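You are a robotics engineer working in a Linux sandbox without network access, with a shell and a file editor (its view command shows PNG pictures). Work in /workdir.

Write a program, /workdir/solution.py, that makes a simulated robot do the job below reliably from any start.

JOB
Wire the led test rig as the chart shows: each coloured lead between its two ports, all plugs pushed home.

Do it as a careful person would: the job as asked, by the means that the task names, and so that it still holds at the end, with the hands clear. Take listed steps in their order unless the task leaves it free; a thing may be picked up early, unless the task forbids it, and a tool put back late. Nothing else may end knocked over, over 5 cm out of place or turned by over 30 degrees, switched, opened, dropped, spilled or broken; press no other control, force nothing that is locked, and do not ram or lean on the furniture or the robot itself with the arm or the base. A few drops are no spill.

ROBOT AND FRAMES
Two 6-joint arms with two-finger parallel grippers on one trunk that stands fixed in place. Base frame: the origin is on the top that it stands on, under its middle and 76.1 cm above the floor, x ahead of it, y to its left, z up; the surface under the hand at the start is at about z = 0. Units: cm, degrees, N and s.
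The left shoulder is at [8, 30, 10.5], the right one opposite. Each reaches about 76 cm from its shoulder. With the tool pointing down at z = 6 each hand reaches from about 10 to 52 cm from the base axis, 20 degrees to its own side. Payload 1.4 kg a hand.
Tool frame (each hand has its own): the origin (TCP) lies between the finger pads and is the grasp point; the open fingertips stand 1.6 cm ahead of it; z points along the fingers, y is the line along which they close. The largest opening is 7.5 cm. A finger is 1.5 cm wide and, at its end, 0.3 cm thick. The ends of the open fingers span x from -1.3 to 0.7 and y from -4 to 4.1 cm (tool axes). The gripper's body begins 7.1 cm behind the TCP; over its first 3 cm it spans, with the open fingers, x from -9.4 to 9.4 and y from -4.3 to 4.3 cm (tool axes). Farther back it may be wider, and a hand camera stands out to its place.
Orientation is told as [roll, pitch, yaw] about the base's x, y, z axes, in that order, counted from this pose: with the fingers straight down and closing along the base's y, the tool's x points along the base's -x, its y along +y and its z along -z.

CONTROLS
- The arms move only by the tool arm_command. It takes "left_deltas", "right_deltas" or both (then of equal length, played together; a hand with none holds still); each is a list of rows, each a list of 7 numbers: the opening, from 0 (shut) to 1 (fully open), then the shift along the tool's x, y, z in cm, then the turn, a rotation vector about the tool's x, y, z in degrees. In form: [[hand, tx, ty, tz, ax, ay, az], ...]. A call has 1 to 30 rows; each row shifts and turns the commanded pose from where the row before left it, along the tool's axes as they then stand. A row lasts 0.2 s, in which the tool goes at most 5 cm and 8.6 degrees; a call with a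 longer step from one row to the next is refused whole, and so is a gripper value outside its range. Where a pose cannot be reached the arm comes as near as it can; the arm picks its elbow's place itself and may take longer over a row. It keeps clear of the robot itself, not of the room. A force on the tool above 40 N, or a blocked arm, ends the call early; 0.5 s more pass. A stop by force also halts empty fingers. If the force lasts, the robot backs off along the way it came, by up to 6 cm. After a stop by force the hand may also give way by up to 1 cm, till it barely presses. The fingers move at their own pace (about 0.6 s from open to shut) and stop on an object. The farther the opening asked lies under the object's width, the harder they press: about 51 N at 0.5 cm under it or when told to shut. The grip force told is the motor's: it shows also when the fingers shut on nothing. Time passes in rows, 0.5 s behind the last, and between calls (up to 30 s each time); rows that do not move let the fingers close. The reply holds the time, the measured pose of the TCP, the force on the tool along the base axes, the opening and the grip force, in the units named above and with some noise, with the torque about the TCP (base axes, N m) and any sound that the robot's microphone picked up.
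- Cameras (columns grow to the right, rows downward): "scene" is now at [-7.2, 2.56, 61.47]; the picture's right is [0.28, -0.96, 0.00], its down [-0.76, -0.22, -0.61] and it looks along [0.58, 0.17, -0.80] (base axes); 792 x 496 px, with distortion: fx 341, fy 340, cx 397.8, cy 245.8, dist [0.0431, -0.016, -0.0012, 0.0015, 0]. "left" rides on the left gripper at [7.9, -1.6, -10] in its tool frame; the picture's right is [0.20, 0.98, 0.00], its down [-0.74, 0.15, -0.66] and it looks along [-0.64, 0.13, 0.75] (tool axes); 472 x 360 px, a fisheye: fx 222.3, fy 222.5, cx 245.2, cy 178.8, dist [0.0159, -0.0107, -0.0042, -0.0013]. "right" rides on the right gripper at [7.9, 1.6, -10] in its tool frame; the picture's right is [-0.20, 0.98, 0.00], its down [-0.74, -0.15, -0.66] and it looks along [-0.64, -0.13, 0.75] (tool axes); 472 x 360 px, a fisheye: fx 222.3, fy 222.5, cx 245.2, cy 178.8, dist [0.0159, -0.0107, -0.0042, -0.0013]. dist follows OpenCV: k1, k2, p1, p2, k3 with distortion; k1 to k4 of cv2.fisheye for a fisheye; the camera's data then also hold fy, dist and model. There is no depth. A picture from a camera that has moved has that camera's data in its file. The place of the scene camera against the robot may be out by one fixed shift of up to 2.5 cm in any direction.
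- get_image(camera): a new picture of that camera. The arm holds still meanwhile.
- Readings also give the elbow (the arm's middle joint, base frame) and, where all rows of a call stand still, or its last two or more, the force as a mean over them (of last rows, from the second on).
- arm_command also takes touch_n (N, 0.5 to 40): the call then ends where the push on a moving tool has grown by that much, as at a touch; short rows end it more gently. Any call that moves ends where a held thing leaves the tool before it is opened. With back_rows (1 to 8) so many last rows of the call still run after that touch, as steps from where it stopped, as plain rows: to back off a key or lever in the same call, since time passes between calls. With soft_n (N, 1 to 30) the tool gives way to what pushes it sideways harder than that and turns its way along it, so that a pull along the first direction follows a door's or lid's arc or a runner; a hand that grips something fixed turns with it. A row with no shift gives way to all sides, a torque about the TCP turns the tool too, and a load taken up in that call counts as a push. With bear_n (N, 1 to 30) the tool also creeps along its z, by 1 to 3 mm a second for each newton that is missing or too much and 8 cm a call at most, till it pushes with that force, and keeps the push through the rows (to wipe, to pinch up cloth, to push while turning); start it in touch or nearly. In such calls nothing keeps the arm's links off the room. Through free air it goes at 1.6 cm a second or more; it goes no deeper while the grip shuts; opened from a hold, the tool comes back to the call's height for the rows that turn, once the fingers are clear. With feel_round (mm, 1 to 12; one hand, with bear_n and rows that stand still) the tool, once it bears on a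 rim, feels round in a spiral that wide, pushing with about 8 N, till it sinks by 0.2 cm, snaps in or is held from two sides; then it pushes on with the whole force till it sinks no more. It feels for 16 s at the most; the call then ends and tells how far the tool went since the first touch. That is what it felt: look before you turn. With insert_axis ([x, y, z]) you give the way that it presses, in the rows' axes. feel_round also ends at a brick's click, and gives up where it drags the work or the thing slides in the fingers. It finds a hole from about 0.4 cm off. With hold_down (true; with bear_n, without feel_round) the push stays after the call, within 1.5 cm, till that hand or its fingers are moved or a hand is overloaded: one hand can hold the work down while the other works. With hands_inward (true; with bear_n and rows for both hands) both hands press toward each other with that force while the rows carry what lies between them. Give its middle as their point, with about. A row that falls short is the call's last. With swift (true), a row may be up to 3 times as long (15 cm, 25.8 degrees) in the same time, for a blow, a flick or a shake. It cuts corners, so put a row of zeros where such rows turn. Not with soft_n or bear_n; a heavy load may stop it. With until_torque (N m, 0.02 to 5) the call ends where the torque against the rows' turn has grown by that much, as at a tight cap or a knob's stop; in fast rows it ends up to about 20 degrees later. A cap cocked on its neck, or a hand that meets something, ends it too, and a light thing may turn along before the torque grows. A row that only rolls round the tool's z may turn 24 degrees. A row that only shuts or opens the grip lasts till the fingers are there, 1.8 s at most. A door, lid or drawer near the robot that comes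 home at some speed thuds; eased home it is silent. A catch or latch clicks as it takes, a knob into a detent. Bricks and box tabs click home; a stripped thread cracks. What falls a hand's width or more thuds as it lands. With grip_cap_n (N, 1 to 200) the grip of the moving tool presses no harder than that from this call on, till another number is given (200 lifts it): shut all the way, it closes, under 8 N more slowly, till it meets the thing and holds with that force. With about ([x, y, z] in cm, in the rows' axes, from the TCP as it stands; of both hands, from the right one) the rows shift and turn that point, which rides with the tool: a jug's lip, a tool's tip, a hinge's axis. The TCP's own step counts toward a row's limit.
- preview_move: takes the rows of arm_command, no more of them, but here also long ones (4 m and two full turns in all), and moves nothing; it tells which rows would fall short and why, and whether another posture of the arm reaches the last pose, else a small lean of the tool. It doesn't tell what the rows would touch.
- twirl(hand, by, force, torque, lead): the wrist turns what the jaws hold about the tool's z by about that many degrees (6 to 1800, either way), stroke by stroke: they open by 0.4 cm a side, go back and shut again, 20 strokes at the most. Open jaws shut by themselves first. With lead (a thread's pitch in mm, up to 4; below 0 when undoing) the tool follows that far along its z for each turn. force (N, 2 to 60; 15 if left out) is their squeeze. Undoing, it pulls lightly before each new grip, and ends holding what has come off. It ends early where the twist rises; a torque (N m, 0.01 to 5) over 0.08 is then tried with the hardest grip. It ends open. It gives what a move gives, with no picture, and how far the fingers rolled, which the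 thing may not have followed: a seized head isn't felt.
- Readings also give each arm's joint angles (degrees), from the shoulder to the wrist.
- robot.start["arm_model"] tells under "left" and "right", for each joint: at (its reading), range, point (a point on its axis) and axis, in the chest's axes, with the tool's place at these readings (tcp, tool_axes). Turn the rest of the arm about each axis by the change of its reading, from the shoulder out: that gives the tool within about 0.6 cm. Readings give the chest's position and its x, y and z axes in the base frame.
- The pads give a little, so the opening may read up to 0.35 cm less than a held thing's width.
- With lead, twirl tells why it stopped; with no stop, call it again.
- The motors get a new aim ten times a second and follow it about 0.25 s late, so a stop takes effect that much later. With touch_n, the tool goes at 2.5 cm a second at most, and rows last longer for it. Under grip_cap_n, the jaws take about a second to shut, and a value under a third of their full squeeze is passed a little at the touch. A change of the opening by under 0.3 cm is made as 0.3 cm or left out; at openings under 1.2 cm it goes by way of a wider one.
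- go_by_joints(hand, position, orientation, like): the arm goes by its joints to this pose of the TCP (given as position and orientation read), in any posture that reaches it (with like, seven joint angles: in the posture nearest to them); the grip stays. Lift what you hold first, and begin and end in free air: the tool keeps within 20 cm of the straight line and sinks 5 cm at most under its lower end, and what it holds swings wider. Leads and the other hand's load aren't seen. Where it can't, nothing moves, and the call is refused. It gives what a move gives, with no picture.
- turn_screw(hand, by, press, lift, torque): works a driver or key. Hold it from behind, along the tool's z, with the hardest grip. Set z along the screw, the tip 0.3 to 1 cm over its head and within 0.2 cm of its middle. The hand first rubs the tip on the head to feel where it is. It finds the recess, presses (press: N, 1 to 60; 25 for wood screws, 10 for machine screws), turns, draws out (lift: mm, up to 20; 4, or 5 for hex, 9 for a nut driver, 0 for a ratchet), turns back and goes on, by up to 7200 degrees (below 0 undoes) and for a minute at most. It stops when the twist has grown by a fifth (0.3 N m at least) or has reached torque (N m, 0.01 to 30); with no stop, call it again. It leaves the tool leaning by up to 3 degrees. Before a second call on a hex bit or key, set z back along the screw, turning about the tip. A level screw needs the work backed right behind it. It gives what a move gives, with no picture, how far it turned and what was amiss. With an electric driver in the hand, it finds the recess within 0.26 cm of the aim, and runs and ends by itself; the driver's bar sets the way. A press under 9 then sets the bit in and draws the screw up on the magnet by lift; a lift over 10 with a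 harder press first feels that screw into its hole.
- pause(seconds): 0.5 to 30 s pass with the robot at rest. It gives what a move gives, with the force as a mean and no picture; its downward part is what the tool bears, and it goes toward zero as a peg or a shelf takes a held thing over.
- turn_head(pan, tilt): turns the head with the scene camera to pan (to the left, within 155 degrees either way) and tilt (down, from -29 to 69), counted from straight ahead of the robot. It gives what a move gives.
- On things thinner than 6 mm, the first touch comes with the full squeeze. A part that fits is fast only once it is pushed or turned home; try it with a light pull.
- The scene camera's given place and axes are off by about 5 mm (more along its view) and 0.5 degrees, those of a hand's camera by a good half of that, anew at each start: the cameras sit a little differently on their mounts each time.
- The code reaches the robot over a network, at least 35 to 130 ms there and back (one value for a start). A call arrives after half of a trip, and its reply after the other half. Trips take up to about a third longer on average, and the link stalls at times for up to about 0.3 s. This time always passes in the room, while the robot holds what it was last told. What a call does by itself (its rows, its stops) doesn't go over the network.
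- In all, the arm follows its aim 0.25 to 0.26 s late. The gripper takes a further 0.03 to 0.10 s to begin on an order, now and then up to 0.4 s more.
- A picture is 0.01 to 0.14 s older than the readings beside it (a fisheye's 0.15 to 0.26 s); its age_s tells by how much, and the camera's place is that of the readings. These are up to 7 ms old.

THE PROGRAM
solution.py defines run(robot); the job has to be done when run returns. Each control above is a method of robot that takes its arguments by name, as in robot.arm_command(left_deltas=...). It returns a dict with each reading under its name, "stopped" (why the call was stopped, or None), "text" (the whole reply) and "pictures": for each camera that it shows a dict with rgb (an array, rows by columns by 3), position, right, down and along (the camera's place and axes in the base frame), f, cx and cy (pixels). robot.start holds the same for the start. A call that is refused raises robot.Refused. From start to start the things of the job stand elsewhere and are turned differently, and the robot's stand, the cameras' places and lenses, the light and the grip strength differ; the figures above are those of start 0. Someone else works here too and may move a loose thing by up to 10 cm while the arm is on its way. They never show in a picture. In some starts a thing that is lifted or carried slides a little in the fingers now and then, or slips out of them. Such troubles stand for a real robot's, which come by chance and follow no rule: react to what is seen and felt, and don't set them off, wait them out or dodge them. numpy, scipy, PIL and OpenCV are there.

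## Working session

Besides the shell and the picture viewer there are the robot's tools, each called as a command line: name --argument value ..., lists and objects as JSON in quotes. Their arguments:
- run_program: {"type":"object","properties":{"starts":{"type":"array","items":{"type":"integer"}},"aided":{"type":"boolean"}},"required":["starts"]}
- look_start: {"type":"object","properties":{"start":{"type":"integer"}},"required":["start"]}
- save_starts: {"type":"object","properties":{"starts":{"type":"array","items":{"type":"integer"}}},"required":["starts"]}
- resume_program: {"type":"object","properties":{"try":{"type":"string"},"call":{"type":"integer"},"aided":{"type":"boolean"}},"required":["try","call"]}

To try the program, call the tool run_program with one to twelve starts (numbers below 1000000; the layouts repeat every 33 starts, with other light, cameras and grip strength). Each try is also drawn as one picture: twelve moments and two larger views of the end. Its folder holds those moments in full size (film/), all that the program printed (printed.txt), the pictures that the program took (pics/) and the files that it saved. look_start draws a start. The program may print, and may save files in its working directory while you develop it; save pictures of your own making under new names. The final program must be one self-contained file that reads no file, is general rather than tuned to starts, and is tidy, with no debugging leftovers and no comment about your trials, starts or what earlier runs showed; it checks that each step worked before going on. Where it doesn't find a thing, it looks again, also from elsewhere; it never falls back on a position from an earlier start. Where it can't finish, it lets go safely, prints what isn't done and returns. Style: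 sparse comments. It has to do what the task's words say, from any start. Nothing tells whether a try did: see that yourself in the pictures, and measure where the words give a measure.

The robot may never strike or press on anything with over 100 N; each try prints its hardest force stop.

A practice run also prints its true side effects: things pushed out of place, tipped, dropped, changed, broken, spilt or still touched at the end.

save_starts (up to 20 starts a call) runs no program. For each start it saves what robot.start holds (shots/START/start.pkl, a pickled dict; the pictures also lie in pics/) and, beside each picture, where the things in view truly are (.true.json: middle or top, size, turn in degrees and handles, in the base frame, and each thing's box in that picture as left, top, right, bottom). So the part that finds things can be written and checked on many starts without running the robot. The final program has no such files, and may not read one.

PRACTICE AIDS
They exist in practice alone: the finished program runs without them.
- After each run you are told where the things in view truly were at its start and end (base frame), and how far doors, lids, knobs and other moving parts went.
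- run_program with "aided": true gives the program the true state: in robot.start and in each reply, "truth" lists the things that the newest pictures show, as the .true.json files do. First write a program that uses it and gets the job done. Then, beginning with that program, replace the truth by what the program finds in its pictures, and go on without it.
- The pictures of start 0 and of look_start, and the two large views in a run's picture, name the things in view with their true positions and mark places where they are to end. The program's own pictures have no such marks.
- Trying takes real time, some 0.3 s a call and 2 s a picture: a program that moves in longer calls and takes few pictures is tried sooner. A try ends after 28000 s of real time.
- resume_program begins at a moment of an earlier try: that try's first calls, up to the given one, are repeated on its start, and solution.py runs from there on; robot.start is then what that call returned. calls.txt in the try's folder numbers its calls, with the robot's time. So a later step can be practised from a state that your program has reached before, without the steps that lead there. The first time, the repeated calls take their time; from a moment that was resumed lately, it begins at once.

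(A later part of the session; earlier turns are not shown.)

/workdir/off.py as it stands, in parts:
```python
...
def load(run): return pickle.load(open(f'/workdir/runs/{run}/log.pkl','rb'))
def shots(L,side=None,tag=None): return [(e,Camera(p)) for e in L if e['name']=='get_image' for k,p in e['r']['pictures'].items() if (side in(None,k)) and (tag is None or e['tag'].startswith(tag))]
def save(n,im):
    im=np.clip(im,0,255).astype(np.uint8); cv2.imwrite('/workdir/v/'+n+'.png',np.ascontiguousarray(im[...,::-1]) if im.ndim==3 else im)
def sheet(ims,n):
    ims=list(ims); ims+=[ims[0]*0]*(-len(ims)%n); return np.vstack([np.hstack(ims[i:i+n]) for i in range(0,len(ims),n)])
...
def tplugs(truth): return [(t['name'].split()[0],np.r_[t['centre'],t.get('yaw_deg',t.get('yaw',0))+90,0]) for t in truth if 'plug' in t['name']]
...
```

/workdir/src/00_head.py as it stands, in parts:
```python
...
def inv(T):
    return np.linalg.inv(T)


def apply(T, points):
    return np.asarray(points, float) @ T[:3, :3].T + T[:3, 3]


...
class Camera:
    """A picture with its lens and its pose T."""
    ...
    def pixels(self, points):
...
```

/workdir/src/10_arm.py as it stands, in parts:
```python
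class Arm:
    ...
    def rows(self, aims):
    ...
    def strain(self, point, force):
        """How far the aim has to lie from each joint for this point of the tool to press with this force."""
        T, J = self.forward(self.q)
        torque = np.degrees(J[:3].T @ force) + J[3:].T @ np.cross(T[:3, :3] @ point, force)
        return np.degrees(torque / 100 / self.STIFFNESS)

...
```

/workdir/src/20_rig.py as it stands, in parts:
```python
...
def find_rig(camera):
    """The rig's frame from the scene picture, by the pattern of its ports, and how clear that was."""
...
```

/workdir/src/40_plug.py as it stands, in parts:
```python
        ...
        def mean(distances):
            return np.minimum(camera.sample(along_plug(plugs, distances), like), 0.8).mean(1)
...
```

```bash
cd /workdir && cat > a7.py <<'E'
from off import *
for run in sys.argv[1:]:
    S,L=load(run); print(run); last=None
    for e in L:
        if e.get('notes'): last=e['notes'][-1][:3]
        r=e['r']
        if r.get('stopped'):
            side='left' if 'left_deltas' in e['kw'] else 'right'
            print(' ',e['n'],'after',[x for x in last if isinstance(x,(str,int))],side,str(r['stopped'])[:60],np.array(r[side+'_position']),np.array(r[side+'_orientation']),np.array(r[side+'_ft_force']))
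    print(set(k for e in L for k in e['r']))
E
python3 a7.py 013_start0 013_start13 013_start30 | cut -c1-220; grep -h -E "loose|shut|left" runs/013_start0/notes.txt | cut -c1-130
```

```text
013_start0
  25 after ['down', 'red'] left stopped in row 1 (left hand): the force on the tool passed i [32.08 30.84  1.76] [  3.4 -38.9 -30.2] [ 2.1 -0.9  0.5]
  56 after ['loose', 'red'] left stopped in row 9 (left hand): the force on the tool passed i [43.29 42.05 11.3 ] [  1.6 -37.5  -5.1] [1.1 0.5 2.7]
  58 after ['pick', 'red', 2] left stopped in row 4 (left hand): the force on the tool passed i [43.21 42.03 11.13] [  3.3 -41.5  -6.2] [-0.9 -0.9  1.9]
  60 after ['pick', 'red', 0] left stopped in row 3 (left hand): the force on the tool passed i [43.2  42.05 11.16] [  1.9 -41.   -5.5] [-1.1 -0.7  1.5]
  61 after ['pick', 'red', 0] left stopped in row 3 (left hand): the force on the tool passed i [43.19 42.07 11.14] [  1.8 -40.9  -5.4] [-1.3  0.   1. ]
  62 after ['pick', 'red', 0] left stopped in row 8 (left hand): the force on the tool passed i [43.18 42.08 11.09] [  2.4 -42.3  -5.4] [-1.9 -1.2  1.1]
  136 after ['push16', 'black', 1] left stopped in row 3 (left hand): the arm was blocked; the comma [42.56 36.49  5.24] [  3.5 -40.8  -1.9] [ 2.  -1.  -2.5]
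  379 after ['shut', 'green'] right stopped in row 12 (right hand): the force on the tool passed [38.08 -8.23  6.19] [ 18.6 -36.6  -2.3] [-0.3  1.1 -0.7]
  396 after ['spiral', 'green', 12] right stopped in row 13 (right hand): the force on the tool passed [ 40.42 -12.01   5.51] [ 17.3 -40.5  -1.2] [-1.5  4.2  3. ]
  412 after ['spiral', 'green', 12] right stopped in row 17 (right hand): the force on the tool passed [ 40.79 -12.33   5.95] [ 18.  -40.6  -1.3] [1.7 1.1 1.3]
  455 after ['pick', 'purple', 0] right stopped in row 4 (right hand): the force on the tool passed  [ 37.86 -17.05   1.19] [ -1.2 -38.3  13. ] [-2.2 -0.1  3.1]
  512 after ['push16', 'purple', 13] right stopped in row 3 (right hand): the arm was blocked; the comm [ 41.76 -23.69   4.53] [ -1.2 -39.5   0.2] [-1.2  0.6  1.3]
{'stopped in row 1 (left hand)', 'pictures', 'text', 'chest axes', 'chest position', 'stopped', 'left_grasp_force', 'stopped in row 4 (left hand)', 'right_grip_width', 'stopped in row 3 (left hand)', 'head pan, tilt', 'r
013_start13
  23 after ['pick', 'red', 0] left stopped in row 4 (left hand): the force on the tool passed i [31.81 23.29  2.91] [ -1.7 -41.9  -0.1] [-1.8  0.2  3.3]
  56 after ['pick', 'red', 2] left stopped in row 4 (left hand): the force on the tool passed i [42.99 37.43 12.28] [  4.1 -47.1  -1.5] [-1.6 -1.   2.5]
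  58 after ['pick', 'red', 0] left stopped in row 3 (left hand): the force on the tool passed i [43.   37.27 12.28] [  3.9 -46.7  -0.6] [ 0.5 -1.   2.5]
  59 after ['pick', 'red', 0] left stopped in row 3 (left hand): the force on the tool passed i [42.98 37.26 12.29] [  4.3 -46.6  -0.3] [-0.4 -0.9  2.3]
  60 after ['pick', 'red', 0] left stopped in row 7 (left hand): the force on the tool passed i [42.93 37.26 12.28] [  4.6 -47.9  -0.3] [-1.  -0.8  3.6]
  175 after ['down', 'orange'] left stopped in row 1 (left hand): the force on the tool passed i [30.97 13.28  2.98] [ -3.3 -43.8 -12. ] [ 1.4 -1.3 -0.2]
  409 after ['pick', 'yellow', 2] right stopped in row 4 (right hand): the force on the tool passed  [45.56 -9.91 11.58] [ -3.2 -46.4   6.6] [ 0.  -1.8  0.7]
  412 after ['pick', 'yellow', 0] right stopped in row 2 (right hand): the force on the tool passed  [45.81 -9.71 11.53] [ -4.1 -45.9  12. ] [-0.3  0.2  2.1]
  413 after ['pick', 'yellow', 0] right stopped in row 9 (right hand): the force on the tool passed  [45.74 -9.71 11.5 ] [ -4.2 -47.5  13.3] [-0.8 -0.7  0. ]
  444 after ['push16', 'green', 12] right stopped in row 3 (right hand): the arm was blocked; the comm [ 41.54 -24.51   4.88] [ -4.8 -40.1   5.2] [-0.4  0.7 -0.1]
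  454 after ['pick', 'green', 2] right stopped in row 4 (right hand): the force on the tool passed  [ 43.5  -25.27  10.91] [ -4.5 -42.9   5.3] [-1.7 -0.7  0.2]
  456 after ['pick', 'green', 0] right stopped in row 3 (right hand): the force on the tool passed  [ 43.48 -25.27  10.89] [ -4.7 -42.5   5.3] [-0.2  0.4  0.6]
  457 after ['pick', 'green', 0] right stopped in row 3 (right hand): the force on the tool passed  [ 43.46 -25.3   10.89] [ -4.8 -42.2   5.3] [-0.7  0.3  0.8]
  458 after ['pick', 'green', 0] right stopped in row 8 (right hand): the force on the tool passed  [ 43.46 -25.39  10.82] [ -4.7 -43.1   5.2] [-1.1  0.5  0.4]
{'stopped in row 1 (left hand)', 'pictures', 'text', 'chest axes', 'chest position', 'stopped', 'left_grasp_force', 'stopped in row 4 (left hand)', 'right_grip_width', 'stopped in row 8 (right hand)', 'stopped in row 3 (
013_start30
  41 after ['push16', 'red', 0] left stopped in row 3 (left hand): the arm was blocked; the comma [42.14 30.74  4.73] [  7.3 -38.9  -8.7] [ 2.2 -1.  -2.7]
  51 after ['pick', 'red', 2] left stopped in row 4 (left hand): the force on the tool passed i [43.81 32.34 11.18] [ 10.6 -41.7  -9.5] [-2.  -0.1  0.7]
  53 after ['pick', 'red', 0] left stopped in row 3 (left hand): the force on the tool passed i [43.77 32.08 11.17] [ 10.2 -41.5  -9.6] [-1.1  0.2 -0.5]
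  54 after ['pick', 'red', 0] left stopped in row 3 (left hand): the force on the tool passed i [43.73 32.12 11.21] [  9.8 -41.6  -8.7] [-1.3  0.8  1.4]
  55 after ['pick', 'red', 0] left stopped in row 8 (left hand): the force on the tool passed i [43.71 32.13 11.2 ] [ 10.2 -42.4  -8.8] [-1.5  0.9  0.6]
  245 after ['down', 'blue'] right stopped in row 1 (right hand): the force on the tool passed  [41.18 -2.57  4.12] [ -0.1 -43.2  31.8] [ 2.6  2.3 -1.3]
  440 after ['pick', 'purple', 0] right stopped in row 4 (right hand): the force on the tool passed  [ 38.35 -17.91   1.27] [ -1.  -37.8 -15.5] [-2.4  0.2  4. ]
  471 after ['pick', 'purple', 2] right stopped in row 4 (right hand): the force on the tool passed  [ 43.59 -24.26  10.73] [ -1.9 -42.7   4.6] [-1.3 -0.4 -0.7]
  473 after ['pick', 'purple', 0] right stopped in row 3 (right hand): the force on the tool passed  [ 43.57 -24.29  10.75] [ -2.  -42.6   4.9] [-0.7 -1.7 -0.2]
  474 after ['pick', 'purple', 0] right stopped in row 3 (right hand): the force on the tool passed  [ 43.53 -24.29  10.74] [ -2.1 -42.4   5. ] [-1.6 -0.1  0.4]
  475 after ['pick', 'purple', 0] right stopped in row 8 (right hand): the force on the tool passed  [ 43.5  -24.31  10.71] [ -2.3 -43.5   5.3] [-1.7 -1.1  0.4]
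{'pictures', 'text', 'chest axes', 'chest position', 'stopped', 'left_grasp_force', 'stopped in row 4 (left hand)', 'right_grip_width', 'stopped in row 8 (right hand)', 'stopped in row 3 (left hand)', 'right hand out of 
17 t25 loose red [-12.05  21.67   0.64 -24.05   0.  ] [-14.28  17.64   0.64 -25.08   0.  ]
26 t33 shut red [ 0.88 -0.   -1.31 -0.   -0.51] 1.15
53 t66 left red 0 [-1.49  0.03  0.   -0.73  0.21] 0.86 true [43.4 40.6  4.   0.  91. ]
55 t68 loose red [ 1.45 34.27  0.64 -4.6   0.  ]
65 t79 shut red [  2.29   0.   -10.6   -0.    -3.22] 0.
68 t84 left red 2 [-1.53  0.    0.01  0.49  0.02] 0.36 true [43.4 40.6  4.   0.  91. ]
70 t86 loose black [ -7.52  31.05   0.64 -23.45   0.  ] [ -9.15  26.8    0.64 -22.37   0.  ]
79 t95 shut black [ 0.62 -0.   -1.21 -0.   -0.86] 1.15
104 t122 left black 5 [-1.36  0.01  0.01 -0.05  0.34] 0.4 true [42.9 14.6  4.  -1.  91. ]
106 t125 loose black [-4.38 27.95  0.64 48.97  0.  ]
114 t134 shut black [ 0.7   0.   -1.14  0.   -1.04] 1.15
141 t168 left black 1 [-1.36  0.02  0.01 -0.96  0.5 ] 0.26 true [43.4 36.4  4.   0.  90. ]
143 t170 loose orange [-10.98   7.58   0.64 -20.14   0.  ] [ -8.91  11.42   0.64 -19.96   0.  ]
153 t179 shut orange [ 0.    0.   -1.17 -0.   -2.82] 1.17
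198 t236 left orange 3 [-2.09  0.02  0.01 -0.55  0.8 ] 0.46 true [42.8 25.4  3.9  0.  92. ]
200 t238 loose orange [-10.22   6.82   0.64 -44.12   0.  ]
210 t248 shut orange [ 0.26 -0.   -1.08  0.   -2.22] 1.15
228 t269 left orange 4 [-1.53 -0.01  0.02 -0.56  1.15] 0.74 true [43.4 18.8  4.  -1.  91. ]
230 t271 loose blue [ -7.19   1.71   0.64 -28.72   0.  ] [ -9.54  -2.28   0.64 -29.77   0.  ]
239 t280 shut blue [ 0.2   0.   -1.21  0.   -1.83] 1.15
258 t306 left blue 7 [-1.44  0.01  0.01 -0.51  0.61] 0.44 true [43.4  6.2  4.   0.  91. ]
260 t309 loose blue [-3.44 -5.84  0.64 -0.79  0.  ]
269 t319 shut blue [ 0.3   0.   -1.11 -0.   -2.06] 1.15
296 t351 left blue 10 [-1.43  0.02  0.01 -0.72  0.23] 0.4 true [43.4 -8.6  4.  -1.  90. ]
298 t355 loose yellow [-13.26 -11.84   0.64 -26.94   0.  ] [-11.22  -7.68   0.64 -20.55   0.  ]
306 t364 shut yellow [ 0.31  0.   -1.2   0.   -2.16] 1.15
327 t385 left yellow 9 [-2.12 -0.02 -0.01 -0.04 -0.22] 0.69 true [42.9 -4.4  4.   0.  91. ]
329 t388 loose yellow [-6.44 -5.66  0.64 20.03  0.  ]
339 t399 shut yellow [ 0.19  0.   -1.16 -0.   -1.61] 1.15
366 t432 left yellow 6 [-1.69 -0.01  0.01 -0.43  0.76] 0.64 true [43.4 10.4  4.   0.  90. ]
368 t436 loose green [ -4.41 -11.76   0.64   0.72   0.  ]
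378 t446 shut green [ 0.38  0.   -1.2  -0.   -2.3 ] 1.15
431 t511 left green 12 [-1.6  -0.    0.    0.01 -0.  ] 0. true None
433 t514 loose green [ -3.39 -22.62   0.64 -22.05   0.  ]
443 t524 shut green [-0.4  -0.   -1.44  0.   -4.35] 0.
446 t531 left green 8 [-1.62  0.   -0.   -0.04  0.02] -0. true None
448 t534 loose purple [ -4.97 -29.09   0.64  12.84   0.  ] [ -6.05 -24.62   0.64  13.18   0.  ]
458 t545 shut purple [ 1.21  0.   -1.33  0.    0.35] 1.15
481 t568 left purple 11 [-1.58  0.   -0.    0.04  0.01] 0. true None
483 t571 loose purple [ -4.75 -28.75   0.64 -12.     0.  ]
493 t582 shut purple [ 1.2  -0.   -1.34 -0.   -1.11] 1.15
517 t606 left purple 13 [-1.88 -0.   -0.01 -0.74 -0.32] 0.52 true None
```

View /workdir/runs/013_start7/film.png

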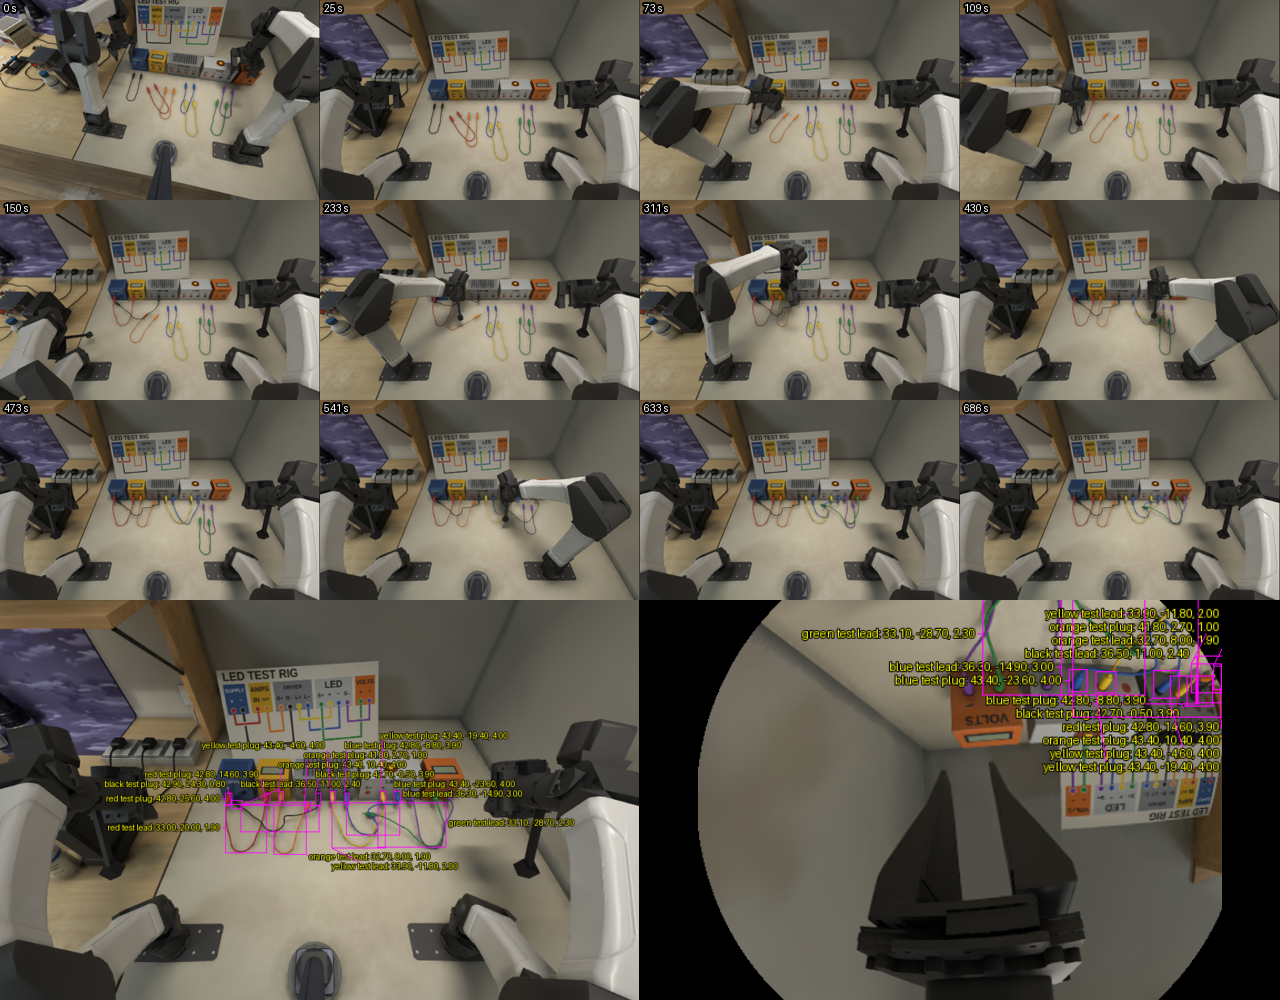

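```bash
cd /workdir && cat > a8.py <<'E'
from off import *
S,L=load('013_start0')
print([k for k in set(k for e in L for k in e['r']) if not k.startswith(('left','right'))])
for e in L:
    if e['n'] in (25,136): print(e['r']['text'][:700]); print(e['kw'])
import json
for n in range(33):
    S=pickle.load(open(f'shots/{n}/start.pkl','rb'))
    rig,_=find_rig(Camera(S['pictures']['scene']))
    T=json.load(open(glob.glob(f'shots/{n}/pics/*scene*.true.json')[0]))
    T=T if isinstance(T,list) else T.get('things',T)
    d={}
    for c,p in tplugs(T): d.setdefault(c,[]).append(np.r_[apply(inv(rig),p[:3])[:2],(p[3]+180)%360-180])
    print(n,rig[:2,3].round(0),' '.join(f"{c[:3]}({m[0]:.0f},{m[1]:.0f},{m[2]:.0f})" for c in('black','red','orange','blue','yellow') if c in d for m in [np.mean(d[c],0)]))
E
python3 a8.py
```

```text
['stopped in row 13 (right hand)', 'stopped in row 9 (left hand)', 'text', 'stopped in row 1 (left hand)', 'stops so far', 'stopped in row 17 (right hand)', 'stopped in row 3 (right hand)', 'stopped', 'head pan, tilt', 'stopped in row 4 (left hand)', 'taken', 'chest axes', 'pictures', 'stopped in row 4 (right hand)', 'chest position', 'truth', 'stopped in row 8 (left hand)', 'stopped in row 3 (left hand)', 't', 'heard', 'stopped in row 12 (right hand)']
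t: 33.3
left_position: [32.08, 30.84, 1.76]
left_orientation: [3.4, -38.9, -30.2]
left_ft_force: [2.1, -0.9, 0.5]
left_mean force: [-7.12, 0.41, 14.13]
left_ft_torque: [-0.03, 0.02, 0.02]
left_grip_width: 1.15
left_grasp_force: 51.3
left_joint angles: [-10.3, -18.8, 0.0, 150.7, 14.5, 68.8, -32.8]
left_elbow: [-0.42, 28.79, 35.51]
right_position: [26.78, -36.12, 17.56]
right_orientation: [0.2, -39.5, -0.9]
right_ft_force: [0.1, -0.3, 0.3]
right_mean force: [-1.11, 1.11, -3.25]
right_ft_torque: [-0.01, -0.01, -0.01]
right_grip_width: 7.51
right_grasp_force: 0.1
right_joint angles: [-24.0, -36.5, 0.0, 123.3, 56.1, 75.4, -18.3]
right_elbow: [-6.48, -24.39, 31.71]
left joints allow a turn about t
{'left_deltas': [[0.0, 0.0, 0.0, 0.0, -1.3662740397477143e-15, 1.5161897150615895e-15, -3.4670360861801574e-17], [0.0, 0.0, 0.0, 0.0, -1.3662740397477143e-15, 1.5161897150615895e-15, -3.4670360861801574e-17]]}
t: 162.4
left_position: [42.56, 36.49, 5.24]
left_orientation: [3.5, -40.8, -1.9]
left_ft_force: [2.0, -1.0, -2.5]
left_mean force: [-13.64, 0.32, -0.49]
left_ft_torque: [0.02, 0.06, 0.05]
left_grip_width: 1.15
left_grasp_force: 50.5
left_joint angles: [-11.2, -0.4, 0.0, 129.0, 10.6, 85.0, -9.9]
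left_elbow: [7.79, 30.4, 36.92]
right_position: [26.78, -36.13, 17.55]
right_orientation: [0.2, -39.5, -1.0]
right_ft_force: [-0.2, -0.2, -0.2]
right_mean force: [0.19, -0.01, 0.34]
right_ft_torque: [0.01, -0.01, 0.0]
right_grip_width: 7.51
right_grasp_force: 0.1
right_joint angles: [-24.1, -36.5, 0.0, 123.3, 56.1, 75.4, -18.2]
right_elbow: [-6.48, -24.39, 31.71]
left joints allow a turn about the to
{'left_deltas': [[0.0, -3.4403461490111518, 0.5245670025167399, -0.19046651763742517, -1.4024297157649717, -6.675561692029062, -0.01821392662154481], [0.0, -3.552713678800501e-15, 7.105427357601002e-15, 0.0, 1.431713817645593e-16, -1.3624358893622107e-15, -1.2317565440995212e-17], [0.0, -3.552713678800501e-15, 7.105427357601002e-15, 0.0, 1.431713817645593e-16, -1.3624358893622107e-15, -1.2317565440995212e-17]]}
0 [45.  8.] bla(-8,29,-21) red(-13,20,-29) ora(-10,10,-26) blu(-8,-0,-30) yel(-12,-10,-27)
1 [45. -2.] bla(-14,31,-28) red(-12,19,23) ora(-7,9,-1) blu(-12,-1,18) yel(-8,-10,-6)
2 [43. 10.] bla(-18,27,-36) red(-7,22,-14) ora(-7,9,11) blu(-6,-2,6) yel(-9,-13,-4)
3 [42.  5.] bla(-6,29,13) red(-7,19,16) ora(-7,9,-18) blu(-7,-0,5) yel(-8,-11,13)
4 [44. -6.] bla(-12,31,28) red(-11,20,16) ora(-4,8,-4) blu(-12,-2,10) yel(-7,-11,-17)
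5 [44. -5.] bla(-14,28,-25) red(-9,22,-15) ora(-9,11,-9) blu(-5,-2,-16) yel(-13,-9,-3)
6 [43.  9.] bla(-3,35,-18) red(-11,23,19) ora(-8,9,-13) blu(-8,0,9) yel(-5,-10,22)
7 [44. -5.] bla(-4,28,3) red(-12,18,34) ora(-11,8,-2) blu(-6,-3,3) yel(-17,-4,7)
8 [45.  4.] bla(-11,34,-7) red(-13,20,-24) ora(-8,11,-2) blu(-14,1,25) yel(-14,-8,21)
9 [44.  3.] bla(-12,32,1) red(-14,20,-21) ora(-12,10,-3) blu(-8,1,-12) yel(-7,-11,3)
10 [44. -0.] bla(-6,33,19) red(-10,21,-10) ora(-9,8,-9) blu(-7,-3,6) yel(-14,-10,14)
11 [42. -0.] bla(-12,29,-9) red(-11,19,6) ora(-7,10,6) blu(-7,0,-30) yel(-11,-10,4)
12 [44.  4.] bla(-4,35,-3) red(-10,23,-13) ora(-5,11,-11) blu(-10,2,9) yel(-10,-11,25)
13 [42.  3.] bla(-6,29,-12) red(-9,18,2) ora(-10,9,-14) blu(-7,-1,-3) yel(-12,-10,10)
14 [43. -6.] bla(-14,31,14) red(-12,21,-11) ora(-10,9,-15) blu(-9,0,-18) yel(-9,-10,28)
15 [43.  3.] bla(-5,35,-5) red(-10,21,-29) ora(-4,11,-3) blu(-4,-1,2) yel(-12,-7,20)
16 [45. -4.] bla(-17,28,36) red(-6,25,-7) ora(-7,15,6) blu(-7,-0,33) yel(-11,-10,-18)
17 [44.  3.] bla(-10,31,-19) red(-8,23,0) ora(-5,11,0) blu(-10,2,7) yel(-11,-10,22)
18 [43.  3.] bla(-11,36,59) red(-5,23,-20) ora(-6,12,-26) blu(-5,2,17) yel(-4,-8,14)
19 [45. -8.] bla(-10,31,-30) red(-14,20,-6) ora(-6,13,-31) blu(-6,4,-10) yel(-15,-1,-15)
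20 [44.  4.] bla(-10,28,10) red(-5,20,-13) ora(-13,9,-13) blu(-11,1,-19) yel(-7,-11,-11)
21 [45. -6.] bla(-7,32,25) red(-8,22,13) ora(-7,11,1) blu(-12,3,2) yel(-14,-10,154)
22 [46. 10.] bla(-13,32,-3) red(-16,19,-3) ora(-10,10,-3) blu(-9,-2,9) yel(-11,-12,-4)
23 [40.  8.] bla(-6,37,-11) red(-9,22,14) ora(-7,13,2) blu(-7,4,-3) yel(-14,-9,-13)
24 [44.  3.] bla(-10,31,38) red(-13,21,25) ora(-4,14,-9) blu(-9,-1,-7) yel(-5,-10,26)
25 [45. -6.] bla(-14,33,0) red(-11,21,6) ora(-14,9,18) blu(-13,-1,-28) yel(-6,-7,-16)
26 [43.  4.] bla(-6,28,-18) red(-13,16,-9) ora(-5,9,4) blu(-11,-1,-15) yel(-7,-9,14)
27 [43. -5.] bla(-11,30,-18) red(-12,20,-10) ora(-8,11,0) blu(-12,1,-9) yel(-4,-4,-5)
28 [43.  0.] bla(-2,35,-22) red(-12,18,14) ora(-3,12,-2) blu(-5,-1,-7) yel(-9,-10,-6)
29 [44.  3.] bla(-4,37,-35) red(-15,19,-28) ora(-4,13,-15) blu(-5,1,-23) yel(-6,-10,6)
30 [42. -2.] bla(-10,30,21) red(-11,21,22) ora(-5,12,18) blu(-9,1,12) yel(-10,-10,-16)
31 [44. -8.] bla(-12,34,18) red(-5,21,-21) ora(-13,10,20) blu(-7,1,-6) yel(-14,-6,25)
32 [44. 10.] bla(-7,33,32) red(-14,18,-9) ora(-6,10,-24) blu(-6,-2,13) yel(-14,-7,-4)
```

```bash
cd /workdir && cat > a8.py <<'E'
from off import *
for run in ('013_start0','013_start7','013_start13','013_start30'):
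    S,L=load(run); last=None; out=[]
    for e in L:
        if e.get('notes'): last=e['notes'][-1][:3]
        if e['r'].get('heard'): out.append((e['n'],[x for x in last if isinstance(x,(str,int))],e['r']['heard']))
    print(run,out)
S,L=load('013_start0')
for e in L:
    if e['n'] in (25,136): print(e['r']['text'][700:1500]);print()
E
python3 a8.py
```

```text
013_start0 [(48, ['push16', 'red', 0], 'snap'), (136, ['push16', 'black', 1], 'snap'), (223, ['push16', 'orange', 4], 'snap'), (253, ['push16', 'blue', 7], 'snap'), (291, ['push16', 'blue', 10], 'snap'), (361, ['push16', 'yellow', 6], 'snap'), (412, ['spiral', 'green', 12], 'pop')]
013_start7 [(188, ['push16', 'orange', 3], 'snap'), (297, ['push12', 'blue', 10], 'snap'), (341, ['push12', 'yellow', 9], 'snap'), (370, ['push12', 'yellow', 6], 'snap'), (405, ['push16', 'green', 12], 'snap'), (502, ['push12', 'purple', 11], 'snap'), (550, ['eased', 'purple', 13], 'snap')]
013_start13 [(561, ['push12', 'purple', 13], 'snap')]
013_start30 [(41, ['push16', 'red', 0], 'snap'), (105, ['push16', 'black', 5], 'snap'), (198, ['left', 'orange', 4], 'thud')]
he tool's z of: [90.0, -160.0]
chest position: [0.01, 0.01, 10.49]
chest axes: [[1.0, 0.0, 0.0], [0.0, 1.0, 0.0], [0.0, 0.0, 1.0]]
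head pan, tilt: [0.1, 49.9]
stops so far: 1, the hardest at 40 N
stopped in row 1 (left hand): the force on the tool passed its limit at 40 N (the readings are from after the stop); the commanded pose is now the measured one

ol's z of: [110.0, -130.0]
chest position: [0.01, 0.01, 10.49]
chest axes: [[1.0, -0.0001, 0.0], [0.0001, 1.0, 0.0], [0.0, 0.0, 1.0]]
head pan, tilt: [0.1, 49.9]
heard: snap
stops so far: 7, the hardest at 57 N
stopped in row 3 (left hand): the arm was blocked; the commanded pose is now the measured one
```

```bash
cd /workdir
cat > sv.py <<'E'
from off import *
# scene crops before each pick: sv.py run [first last]
S,L=load(sys.argv[1]); ims=[]
rig,_=find_rig(shots(L,'scene')[0][1])
for e,c in shots(L,'scene')[1:]:
    u=c.pixels(apply(rig,[-9,0,0])).round().astype(int)
    im=cv2.resize(c.rgb[u[1]-75:u[1]+75,u[0]-205:u[0]+205],None,fx=1.6,fy=1.6,interpolation=cv2.INTER_CUBIC)
    cv2.putText(im,f"{e['n']} "+' '.join(str(x) for a in e.get('notes',[]) for x in a[:2] if isinstance(x,str)),(5,20),0,.6,(255,255,0),2); ims.append(im)
a,b=(int(x) for x in sys.argv[2:4]) if len(sys.argv)>2 else (0,99)
save('b',sheet(ims[a:b],2))
E
python3 sv.py 013_start0 3 15
```

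```text
(no output)
```

View /workdir/v/b.png

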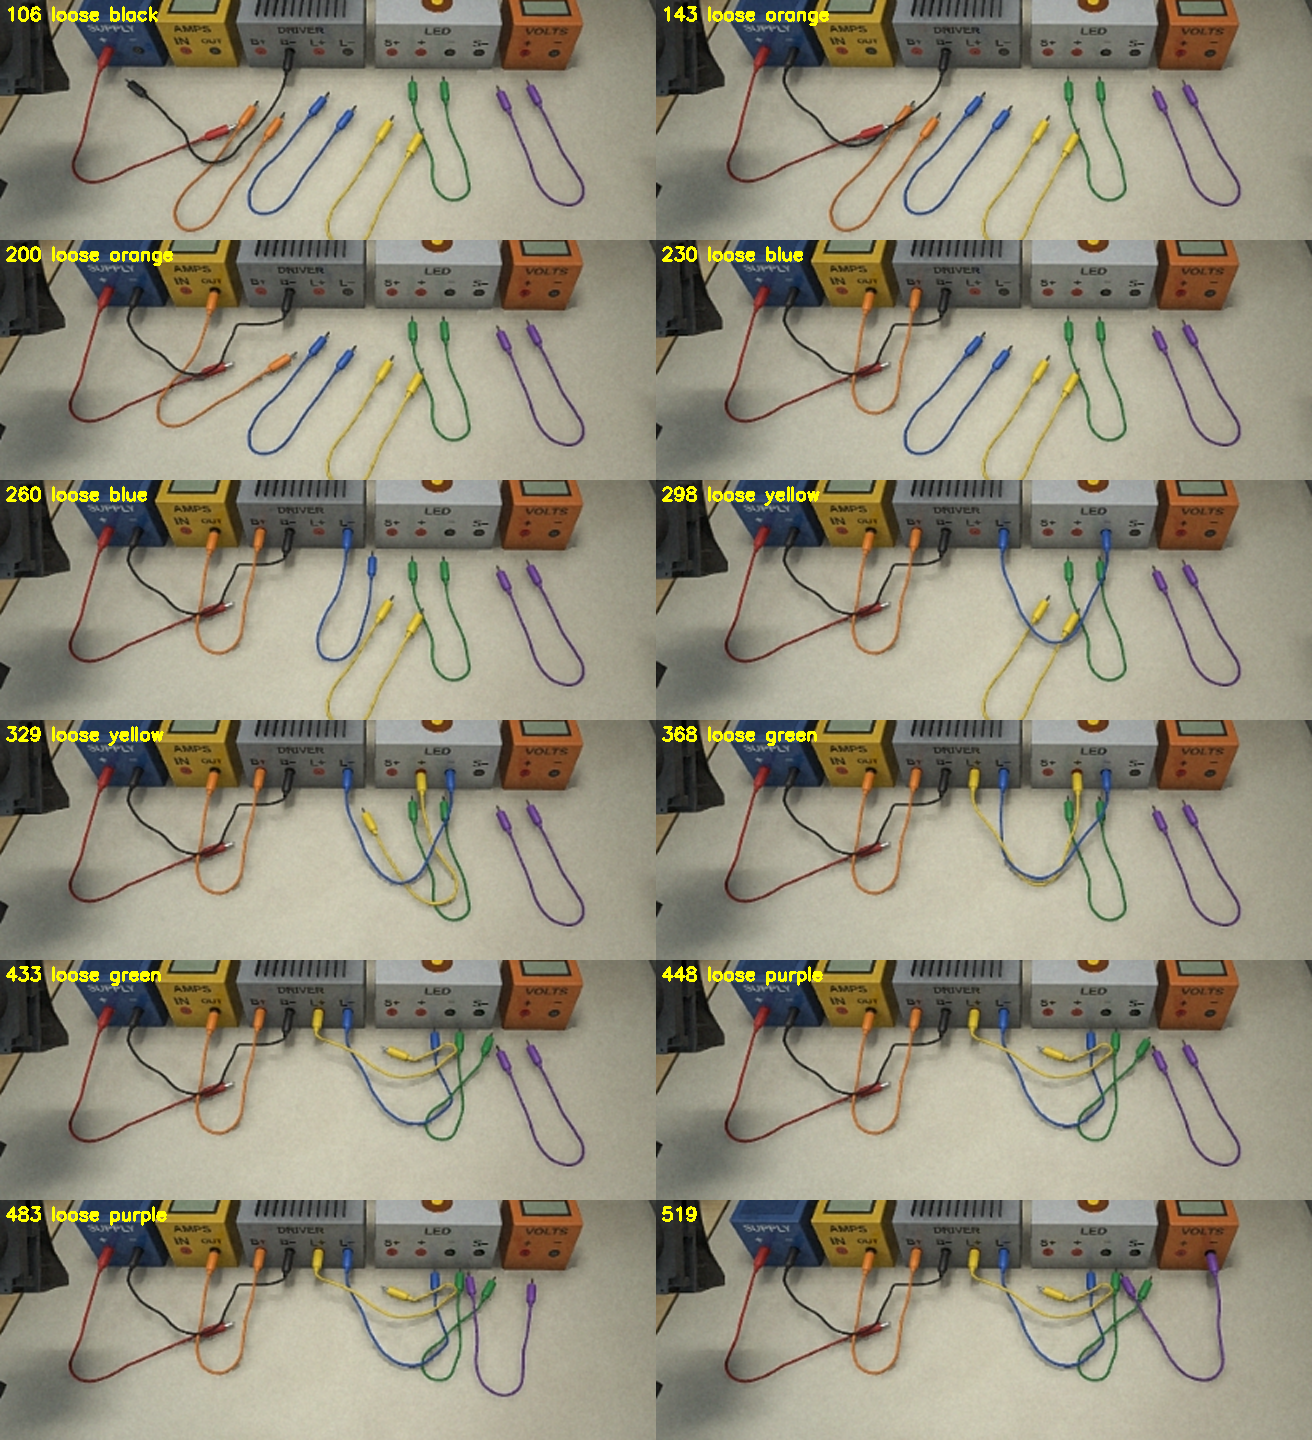

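```bash
cd /workdir && cat > a9.py <<'E'
from off import *
for run in sys.argv[1:]:
    S,L=load(run); cur=None; rows=[]
    for e in L:
        for a in e.get('notes',[]):
            if a[0]=='near': cur=[a[1],a[2],[]]; rows.append(cur)
            if a[0] in('poke','lean','spiral','pushed') and a[6] is not None:
                cur[2].append((a[0],a[3],a[6]))
    for c,p,st in rows:
        if not st: continue
        ref=[t for n,m,t in st if n=='pushed']
        ref=ref[0] if ref else None
        print(run[4:],c,p,' | '.join(f"{n[:2]} {m[0]:.1f},{m[1]:.2f},{m[2]:.2f}"+(f" T{t[0]:.1f},{t[1]-ref[1]:.1f},{t[2]-4:.1f}" if ref is not None else '') for n,m,t in st[:3]+st[3:][-1:]),len(st))
E
python3 a9.py 013_start0 013_start13 013_start30; python3 -c "
from off import *
S,L=load('013_start0'); print([t for t in S['truth'] if 'plug' in t['name']][0]); print([t['name'] for t in L[-1]['r']['truth']])"
```

```text
start0 red 0 po 0.1,0.06,-0.37 T42.1,0.0,-0.2 | le 0.3,-0.04,-0.09 T42.2,0.0,0.0 | sp 0.4,0.00,-0.12 T42.4,0.0,-0.1 | pu 1.5,-0.01,-0.27 T43.4,0.0,-0.1 4
start0 black 5 po 0.2,0.12,-0.66 T41.9,0.1,-0.6 | le 0.6,-0.02,-0.02 T42.2,0.0,-0.1 | pu 1.3,-0.01,-0.19 T43.0,0.0,-0.1 3
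start0 black 1 po 0.3,0.04,-0.25 T42.0,0.1,-0.2 | le 0.3,0.07,-0.09 T42.0,0.1,-0.2 | sp 0.7,0.09,0.10 T42.4,0.0,0.0 | pu 1.6,-0.01,0.05 T43.4,0.0,0.0 4
start0 orange 3 po -0.1,0.17,-0.25 | le -0.0,-0.04,-0.19 | sp 0.3,-0.04,-0.02 | sp 0.2,-0.13,-0.09 9
start0 orange 4 po 0.3,0.08,-0.09 T42.3,0.0,-0.1 | le 0.4,0.14,0.13 T42.3,0.0,-0.1 | pu 1.4,-0.03,-0.06 T43.4,0.0,-0.1 3
start0 blue 7 po 0.2,0.36,-0.29 T42.0,0.3,-0.3 | le 0.2,0.32,-0.23 T42.0,0.3,-0.2 | sp 0.6,0.05,0.06 T42.4,0.0,-0.1 | pu 1.4,-0.02,-0.09 T43.4,0.0,0.0 4
start0 blue 10 po 0.2,0.10,-0.12 T42.1,0.1,-0.2 | le 0.4,0.09,-0.04 T42.3,0.0,0.0 | sp 0.5,0.07,-0.07 T42.4,0.0,-0.1 | pu 1.3,-0.01,-0.06 T43.4,0.0,0.0 4
start0 yellow 9 po 0.6,0.28,-0.06 T42.0,0.2,-0.1 | pu 1.4,0.01,0.03 T42.9,0.0,0.0 2
start0 yellow 6 po 0.2,-0.09,-0.11 T42.2,0.0,0.0 | le 0.4,-0.08,-0.02 T42.4,0.0,0.0 | sp 0.8,-0.14,0.01 T42.8,0.0,0.0 | pu 1.2,-0.01,-0.06 T43.4,0.0,0.0 4
start13 red 0 po 0.2,0.07,-0.50 T42.0,0.0,-0.4 | le 0.3,-0.01,-0.30 T42.0,0.0,-0.4 | sp 0.7,-0.01,0.03 T42.4,0.0,-0.1 | pu 1.2,-0.01,-0.13 T43.0,0.0,0.0 4
start13 black 5 po 0.2,-0.30,-0.54 T42.0,-0.3,-0.4 | le 0.3,-0.20,-0.34 T42.0,-0.3,-0.3 | sp 0.3,-0.16,-0.32 T42.0,-0.2,-0.3 | pu 1.2,-0.03,-0.19 T43.0,0.0,0.0 6
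start13 black 1 po 0.1,-0.09,-1.06 | le 0.2,-0.05,-0.53 | sp 0.2,-0.01,-0.40 | sp 0.2,-0.07,-0.60 9
start13 orange 4 po -1.0,0.47,-0.94 | le -0.9,0.59,-0.77 | sp -1.0,0.46,-0.86 | sp -1.3,0.59,-1.04 9
start13 blue 7 po 0.4,0.11,-0.29 T42.2,0.0,-0.1 | le 0.5,0.11,-0.23 T42.3,0.0,-0.1 | pu 1.1,-0.03,-0.19 T43.0,0.0,0.0 3
start13 blue 10 po 0.0,-0.33,-0.77 | le 0.1,-0.28,-0.49 | sp 0.1,-0.45,-0.53 | sp 0.0,-0.44,-0.17 9
start13 yellow 9 po -0.1,-0.05,-0.27 | le -0.0,-0.04,-0.14 | sp 0.3,-0.11,-0.18 | sp 0.3,-0.07,-0.18 9
start30 red 0 po 0.1,-0.04,-0.54 T42.0,0.0,-0.4 | le 0.4,-0.01,-0.00 T42.2,0.0,0.0 | sp 0.4,-0.05,-0.05 T42.3,0.0,-0.1 | pu 1.5,0.00,-0.16 T43.4,0.0,-0.1 4
start30 black 5 po -0.1,-0.23,-0.11 T42.0,-0.2,0.0 | le -0.0,-0.18,-0.12 T42.0,-0.3,-0.1 | sp 0.0,-0.21,-0.11 T42.0,-0.3,-0.1 | pu 1.4,-0.01,-0.10 T43.4,0.0,-0.1 7
start30 black 1 po -0.1,0.10,-1.14 | le -0.1,0.10,-0.68 | sp -0.1,0.09,-0.48 | sp -0.0,-0.14,-0.23 9
start30 blue 7 po 0.4,-0.33,-0.23 T42.1,-0.1,-0.1 | pu 1.1,0.01,-0.12 T43.0,0.0,0.0 2
start30 blue 10 po -0.4,-0.68,0.47 T42.7,0.0,-0.1 | le 0.9,-0.84,1.24 T42.7,0.0,-0.1 | pu 0.8,-0.77,1.21 T42.7,0.0,-0.1 3
start30 yellow 9 po -0.6,-0.84,-0.03 | le -0.0,-1.02,0.22 | sp -0.1,-1.20,1.04 | sp -0.1,-1.07,0.99 9
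{'name': 'black test plug', 'centre': [37.4, 39.5, 0.6], 'size': [1.3, 1.3, 5.0], 'yaw': -111.0, 'tilt': 90, 'foot_top_z': [0.0, 1.3]}
['black test lead', 'black test plug', 'black test plug', 'red test lead', 'red test plug', 'red test plug', 'orange test lead', 'orange test plug', 'orange test plug', 'blue test lead', 'blue test plug', 'blue test plug', 'yellow test lead', 'yellow test plug', 'yellow test plug', 'green test lead']
```

```bash
cd /workdir && cat > hv.py <<'E'
from off import *
# hand pictures by call number: hv.py run:n,n,n run:n ...
ims=[]
for a in sys.argv[1:]:
    run,ns=a.split(':'); S,L=load(run)
    for n in map(int,ns.split(',')):
        e,c=min(shots(L),key=lambda s:abs(s[0]['n']-n))
        im=c.rgb[::-1,::-1] if c.fisheye else cv2.resize(c.rgb[170:400,190:600],(472,265))
        im=np.ascontiguousarray(np.pad(im,((0,360-im.shape[0]),(0,0),(0,0))))
        cv2.putText(im,f"{run[9:]}:{e['n']} "+' '.join(str(x) for a in e.get('notes',[])[:1] for x in a[:3] if isinstance(x,(str,int))),(5,20),0,.6,(255,255,0),2); ims.append(im)
save('b',sheet(ims,3))
E
python3 hv.py 013_start7:144,179 013_start0:376,381 013_start13:118,135 013_start30:145,160,246; grep -E "black 1 " runs/013_start13/notes.txt | head -7 | cut -c1-150;  grep -E "black 1 " runs/013_start30/notes.txt | head -7 | cut -c1-150
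```

```text
129 t156 near black 1 [-3.07 -0.31 -1.43] [ 0.07 -1.32] true [39.1 31.1  2.8 -2.  89. ] F [-0.7 -0.2  1.7] 13
131 t158 aim black 1 [-0.97 -0.16 -0.63] [-0.07  0.  ] true [41.  31.3  3.4 -2.  90. ] F [-4.1 -1.4 -1.7] 11
134 t160 aim black 1 [-0.27 -0.11 -0.13] [-0.15  1.9 ] true [41.6 31.3  3.8 -2.  92. ] F [-1.4 -0.6 -0.3] 11
137 t163 aim black 1 [-0.27 -0.06 -0.13] [-0.22  1.87] true [41.6 31.4  3.8 -2.  92. ] F [-2.1 -0.9  0.6] 11
140 t165 aim black 1 [-0.27 -0.05 -0.14] [-0.08  1.87] true [41.6 31.4  3.8 -1.  92. ] F [-1.1  0.2  1.7] 11
143 t168 poke black 1 [ 0.12 -0.09 -1.06] [0.35 0.22] true [42.  31.4  3.  -1.  90. ] F [-6.  -0.6 -0.1] 11
144 t169 lean black 1 [ 0.23 -0.05 -0.53] [-0.05 -0.19] true [42.  31.4  3.3 -1.  89. ] F [-3.6 -1.3 -4.2] 11
124 t158 near black 1 [-2.44 -0.02 -0.85] [ 0.36 -0.35] true [39.8 26.3  3.3  0.  91. ] F [ 0.6 -0.7  1.5] 13
126 t159 aim black 1 [-0.87 -0.08 -0.44] [ 0.33 -0.5 ] true [41.1 26.3  3.5  0.  90. ] F [-4.4 -0.7 -1. ] 11
128 t161 aim black 1 [-0.47 -0.12 -0.12] [0.41 0.85] true [41.6 26.3  3.8  0.  91. ] F [-2.1  0.1  0. ] 10
131 t163 aim black 1 [-0.42  0.06 -0.12] [0.35 0.89] true [41.7 26.5  3.8  0.  91. ] F [-2.6  0.6 -0.9] 10
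133 t164 aim black 1 [-0.4   0.01 -0.1 ] [0.25 1.01] true [41.7 26.4  3.8  0.  91. ] F [-2.4  0.2 -0.7] 10
134 t165 poke black 1 [-0.13  0.1  -1.14] [ 0.37 -1.14] true [42.  26.4  2.9  0.  89. ] F [-6.6  0.  -0.9] 10
135 t167 lean black 1 [-0.05  0.1  -0.68] [ 0.16 -0.98] true [42.  26.4  3.2  0.  89. ] F [-3.4 -1.5 -4.4] 10
```

View /workdir/v/b.png

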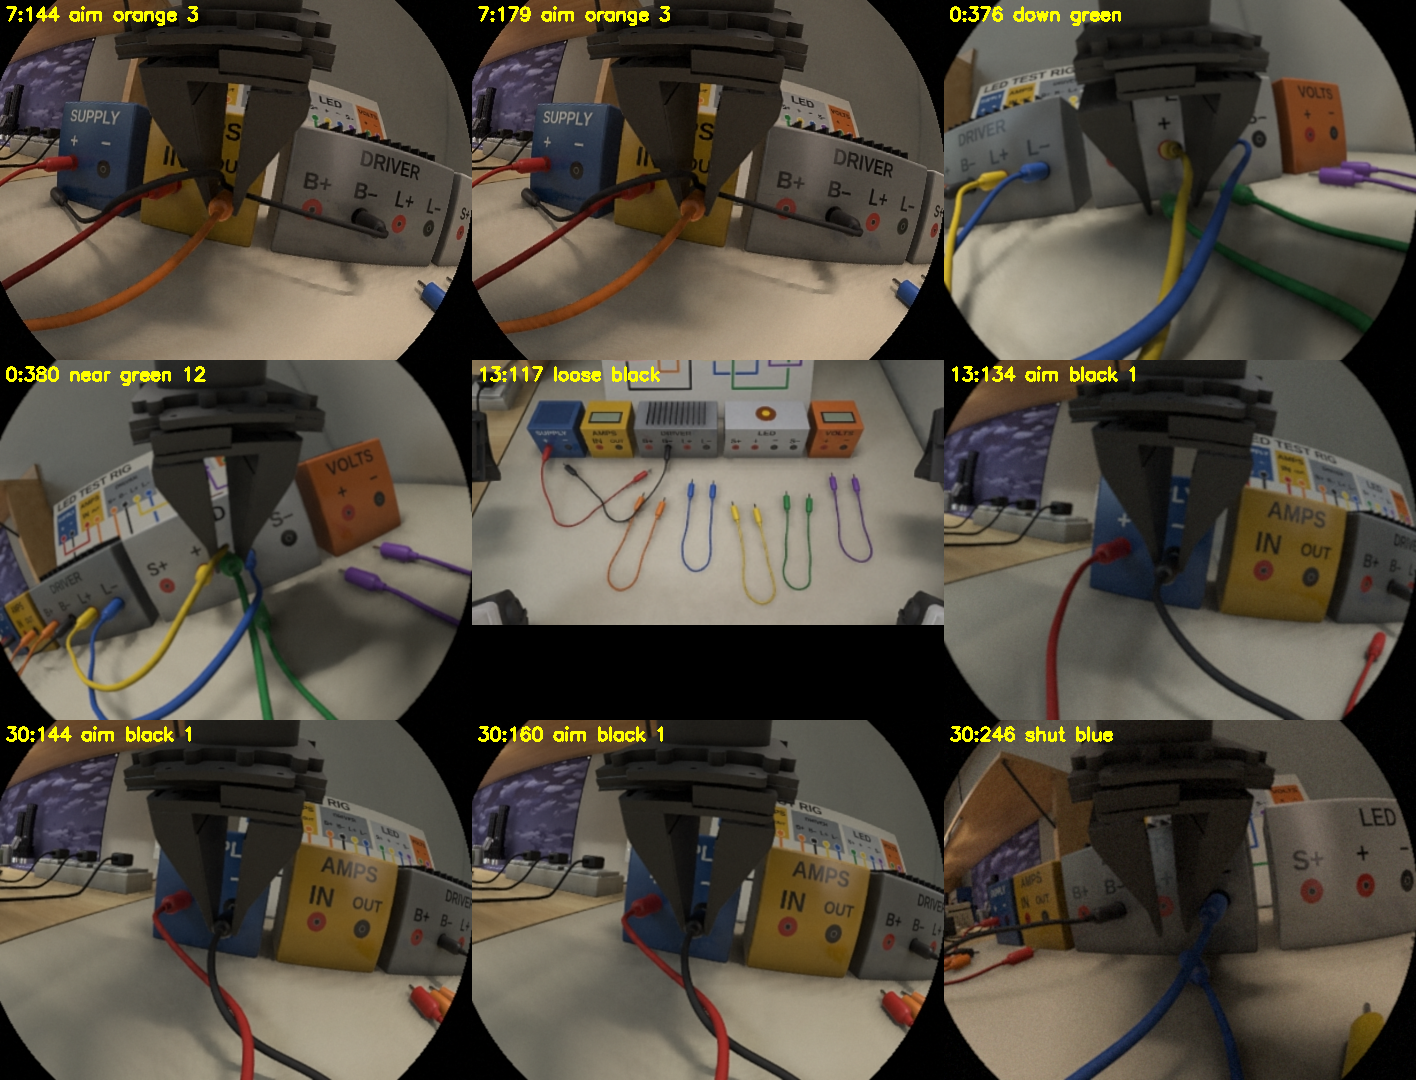

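```bash
cd /workdir && python3 hv.py 013_start0:21,24,26 013_start13:172,174,176; grep -E "^(1[89]|2[0-6]) " runs/013_start0/notes.txt | cut -c1-150; grep -E "^(16[89]|17[0-6]) " runs/013_start13/notes.txt | cut -c1-150;  grep -E "^(1[89]|2[0-6]) " runs/013_start13/notes.txt | cut -c1-150; cat > a10.py <<'E'
from off import *
for run in ('013_start0','013_start7','013_start13','013_start30'):
    S,L=load(run); rig,_=find_rig(shots(L,'scene')[0][1]); E={}
    for e in L:
        for a in e.get('notes',[]):
            if a[0] in('pick','loose'):
                P=[p for c,p in tplugs(e['r'].get('truth',[])) if c==a[1]]
                if not P: continue
                est=a[3] if a[0]=='pick' else (a[2] if len(a)>2 else None)
                if est is None: continue
                w=apply(rig,est[:3]); t=min(P,key=lambda p:np.linalg.norm(p[:3]-w))
                d=np.r_[w-t[:3],(est[3]-t[3]+180)%360-180]
                if np.abs(d[:3]).max()<1.5: E.setdefault((a[0],a[2] if a[0]=='pick' else ''),[]).append(d)
    for k,v in E.items(): print(run,k,len(v),np.mean(v,0),np.std(v,0))
E
python3 a10.py
```

```text
19 t27 pick red 2 [-12.02  21.59   0.54 -28.18  -0.59] 0.62 32
21 t29 pick red 0 [-11.91  21.53   0.5  -28.03  -1.19] 0.55 26
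24 t32 down red [-13.19  21.91   1.79 -28.06  -0.46] [ 1.42  0.28 -1.27 -0.99 -1.41] 0.52 [-8.8  0.6 13.4]
26 t33 shut red [ 0.88 -0.   -1.31 -0.   -0.51] 1.15
168 t208 pick orange 2 [-12.21  11.34   0.6  -14.14  -0.42] 0.41 28
170 t210 pick orange 0 [-12.27  11.35   0.55 -12.35  -0.42] 0.39 23
174 t214 down orange [-13.33  11.5    1.7  -12.5    0.06] [ 1.09  0.12 -1.19  0.18 -0.62] 0.3 [-7.   4.8 14.4]
176 t215 shut orange [ 0.63  0.   -1.2   0.   -0.98] 1.92
19 t27 pick red 2 [-11.11  20.6    0.58   0.48  -0.41] 0.49 23
21 t29 pick red 0 [-11.08  20.59   0.52   1.67  -0.76] 0.43 17
24 t32 down red [-12.45  20.59   1.71   0.82  -1.18] [ 1.44 -0.02 -1.22 -1.29 -0.4 ] 0.34 [-1.8  0.2  3.3]
26 t34 shut red [ 1.45 -0.   -1.23 -0.    1.16] 1.16
013_start0 ('loose', '') 9 [-0.04 -0.35 -0.02  0.98] [0.12 0.24 0.05 3.61]
013_start0 ('pick', 2) 9 [-0.07 -0.39 -0.09 -0.13] [0.14 0.22 0.05 0.85]
013_start0 ('pick', 0) 9 [ 0.02 -0.39 -0.09  0.03] [0.19 0.15 0.07 0.75]
013_start7 ('loose', '') 5 [-0.37  1.09 -0.   -2.33] [0.2  0.23 0.05 2.56]
013_start7 ('pick', 2) 6 [-0.46  1.24 -0.05 -0.11] [0.07 0.12 0.04 1.13]
013_start7 ('pick', 0) 9 [-0.27  1.33 -0.09 -0.17] [0.1  0.11 0.05 1.12]
```

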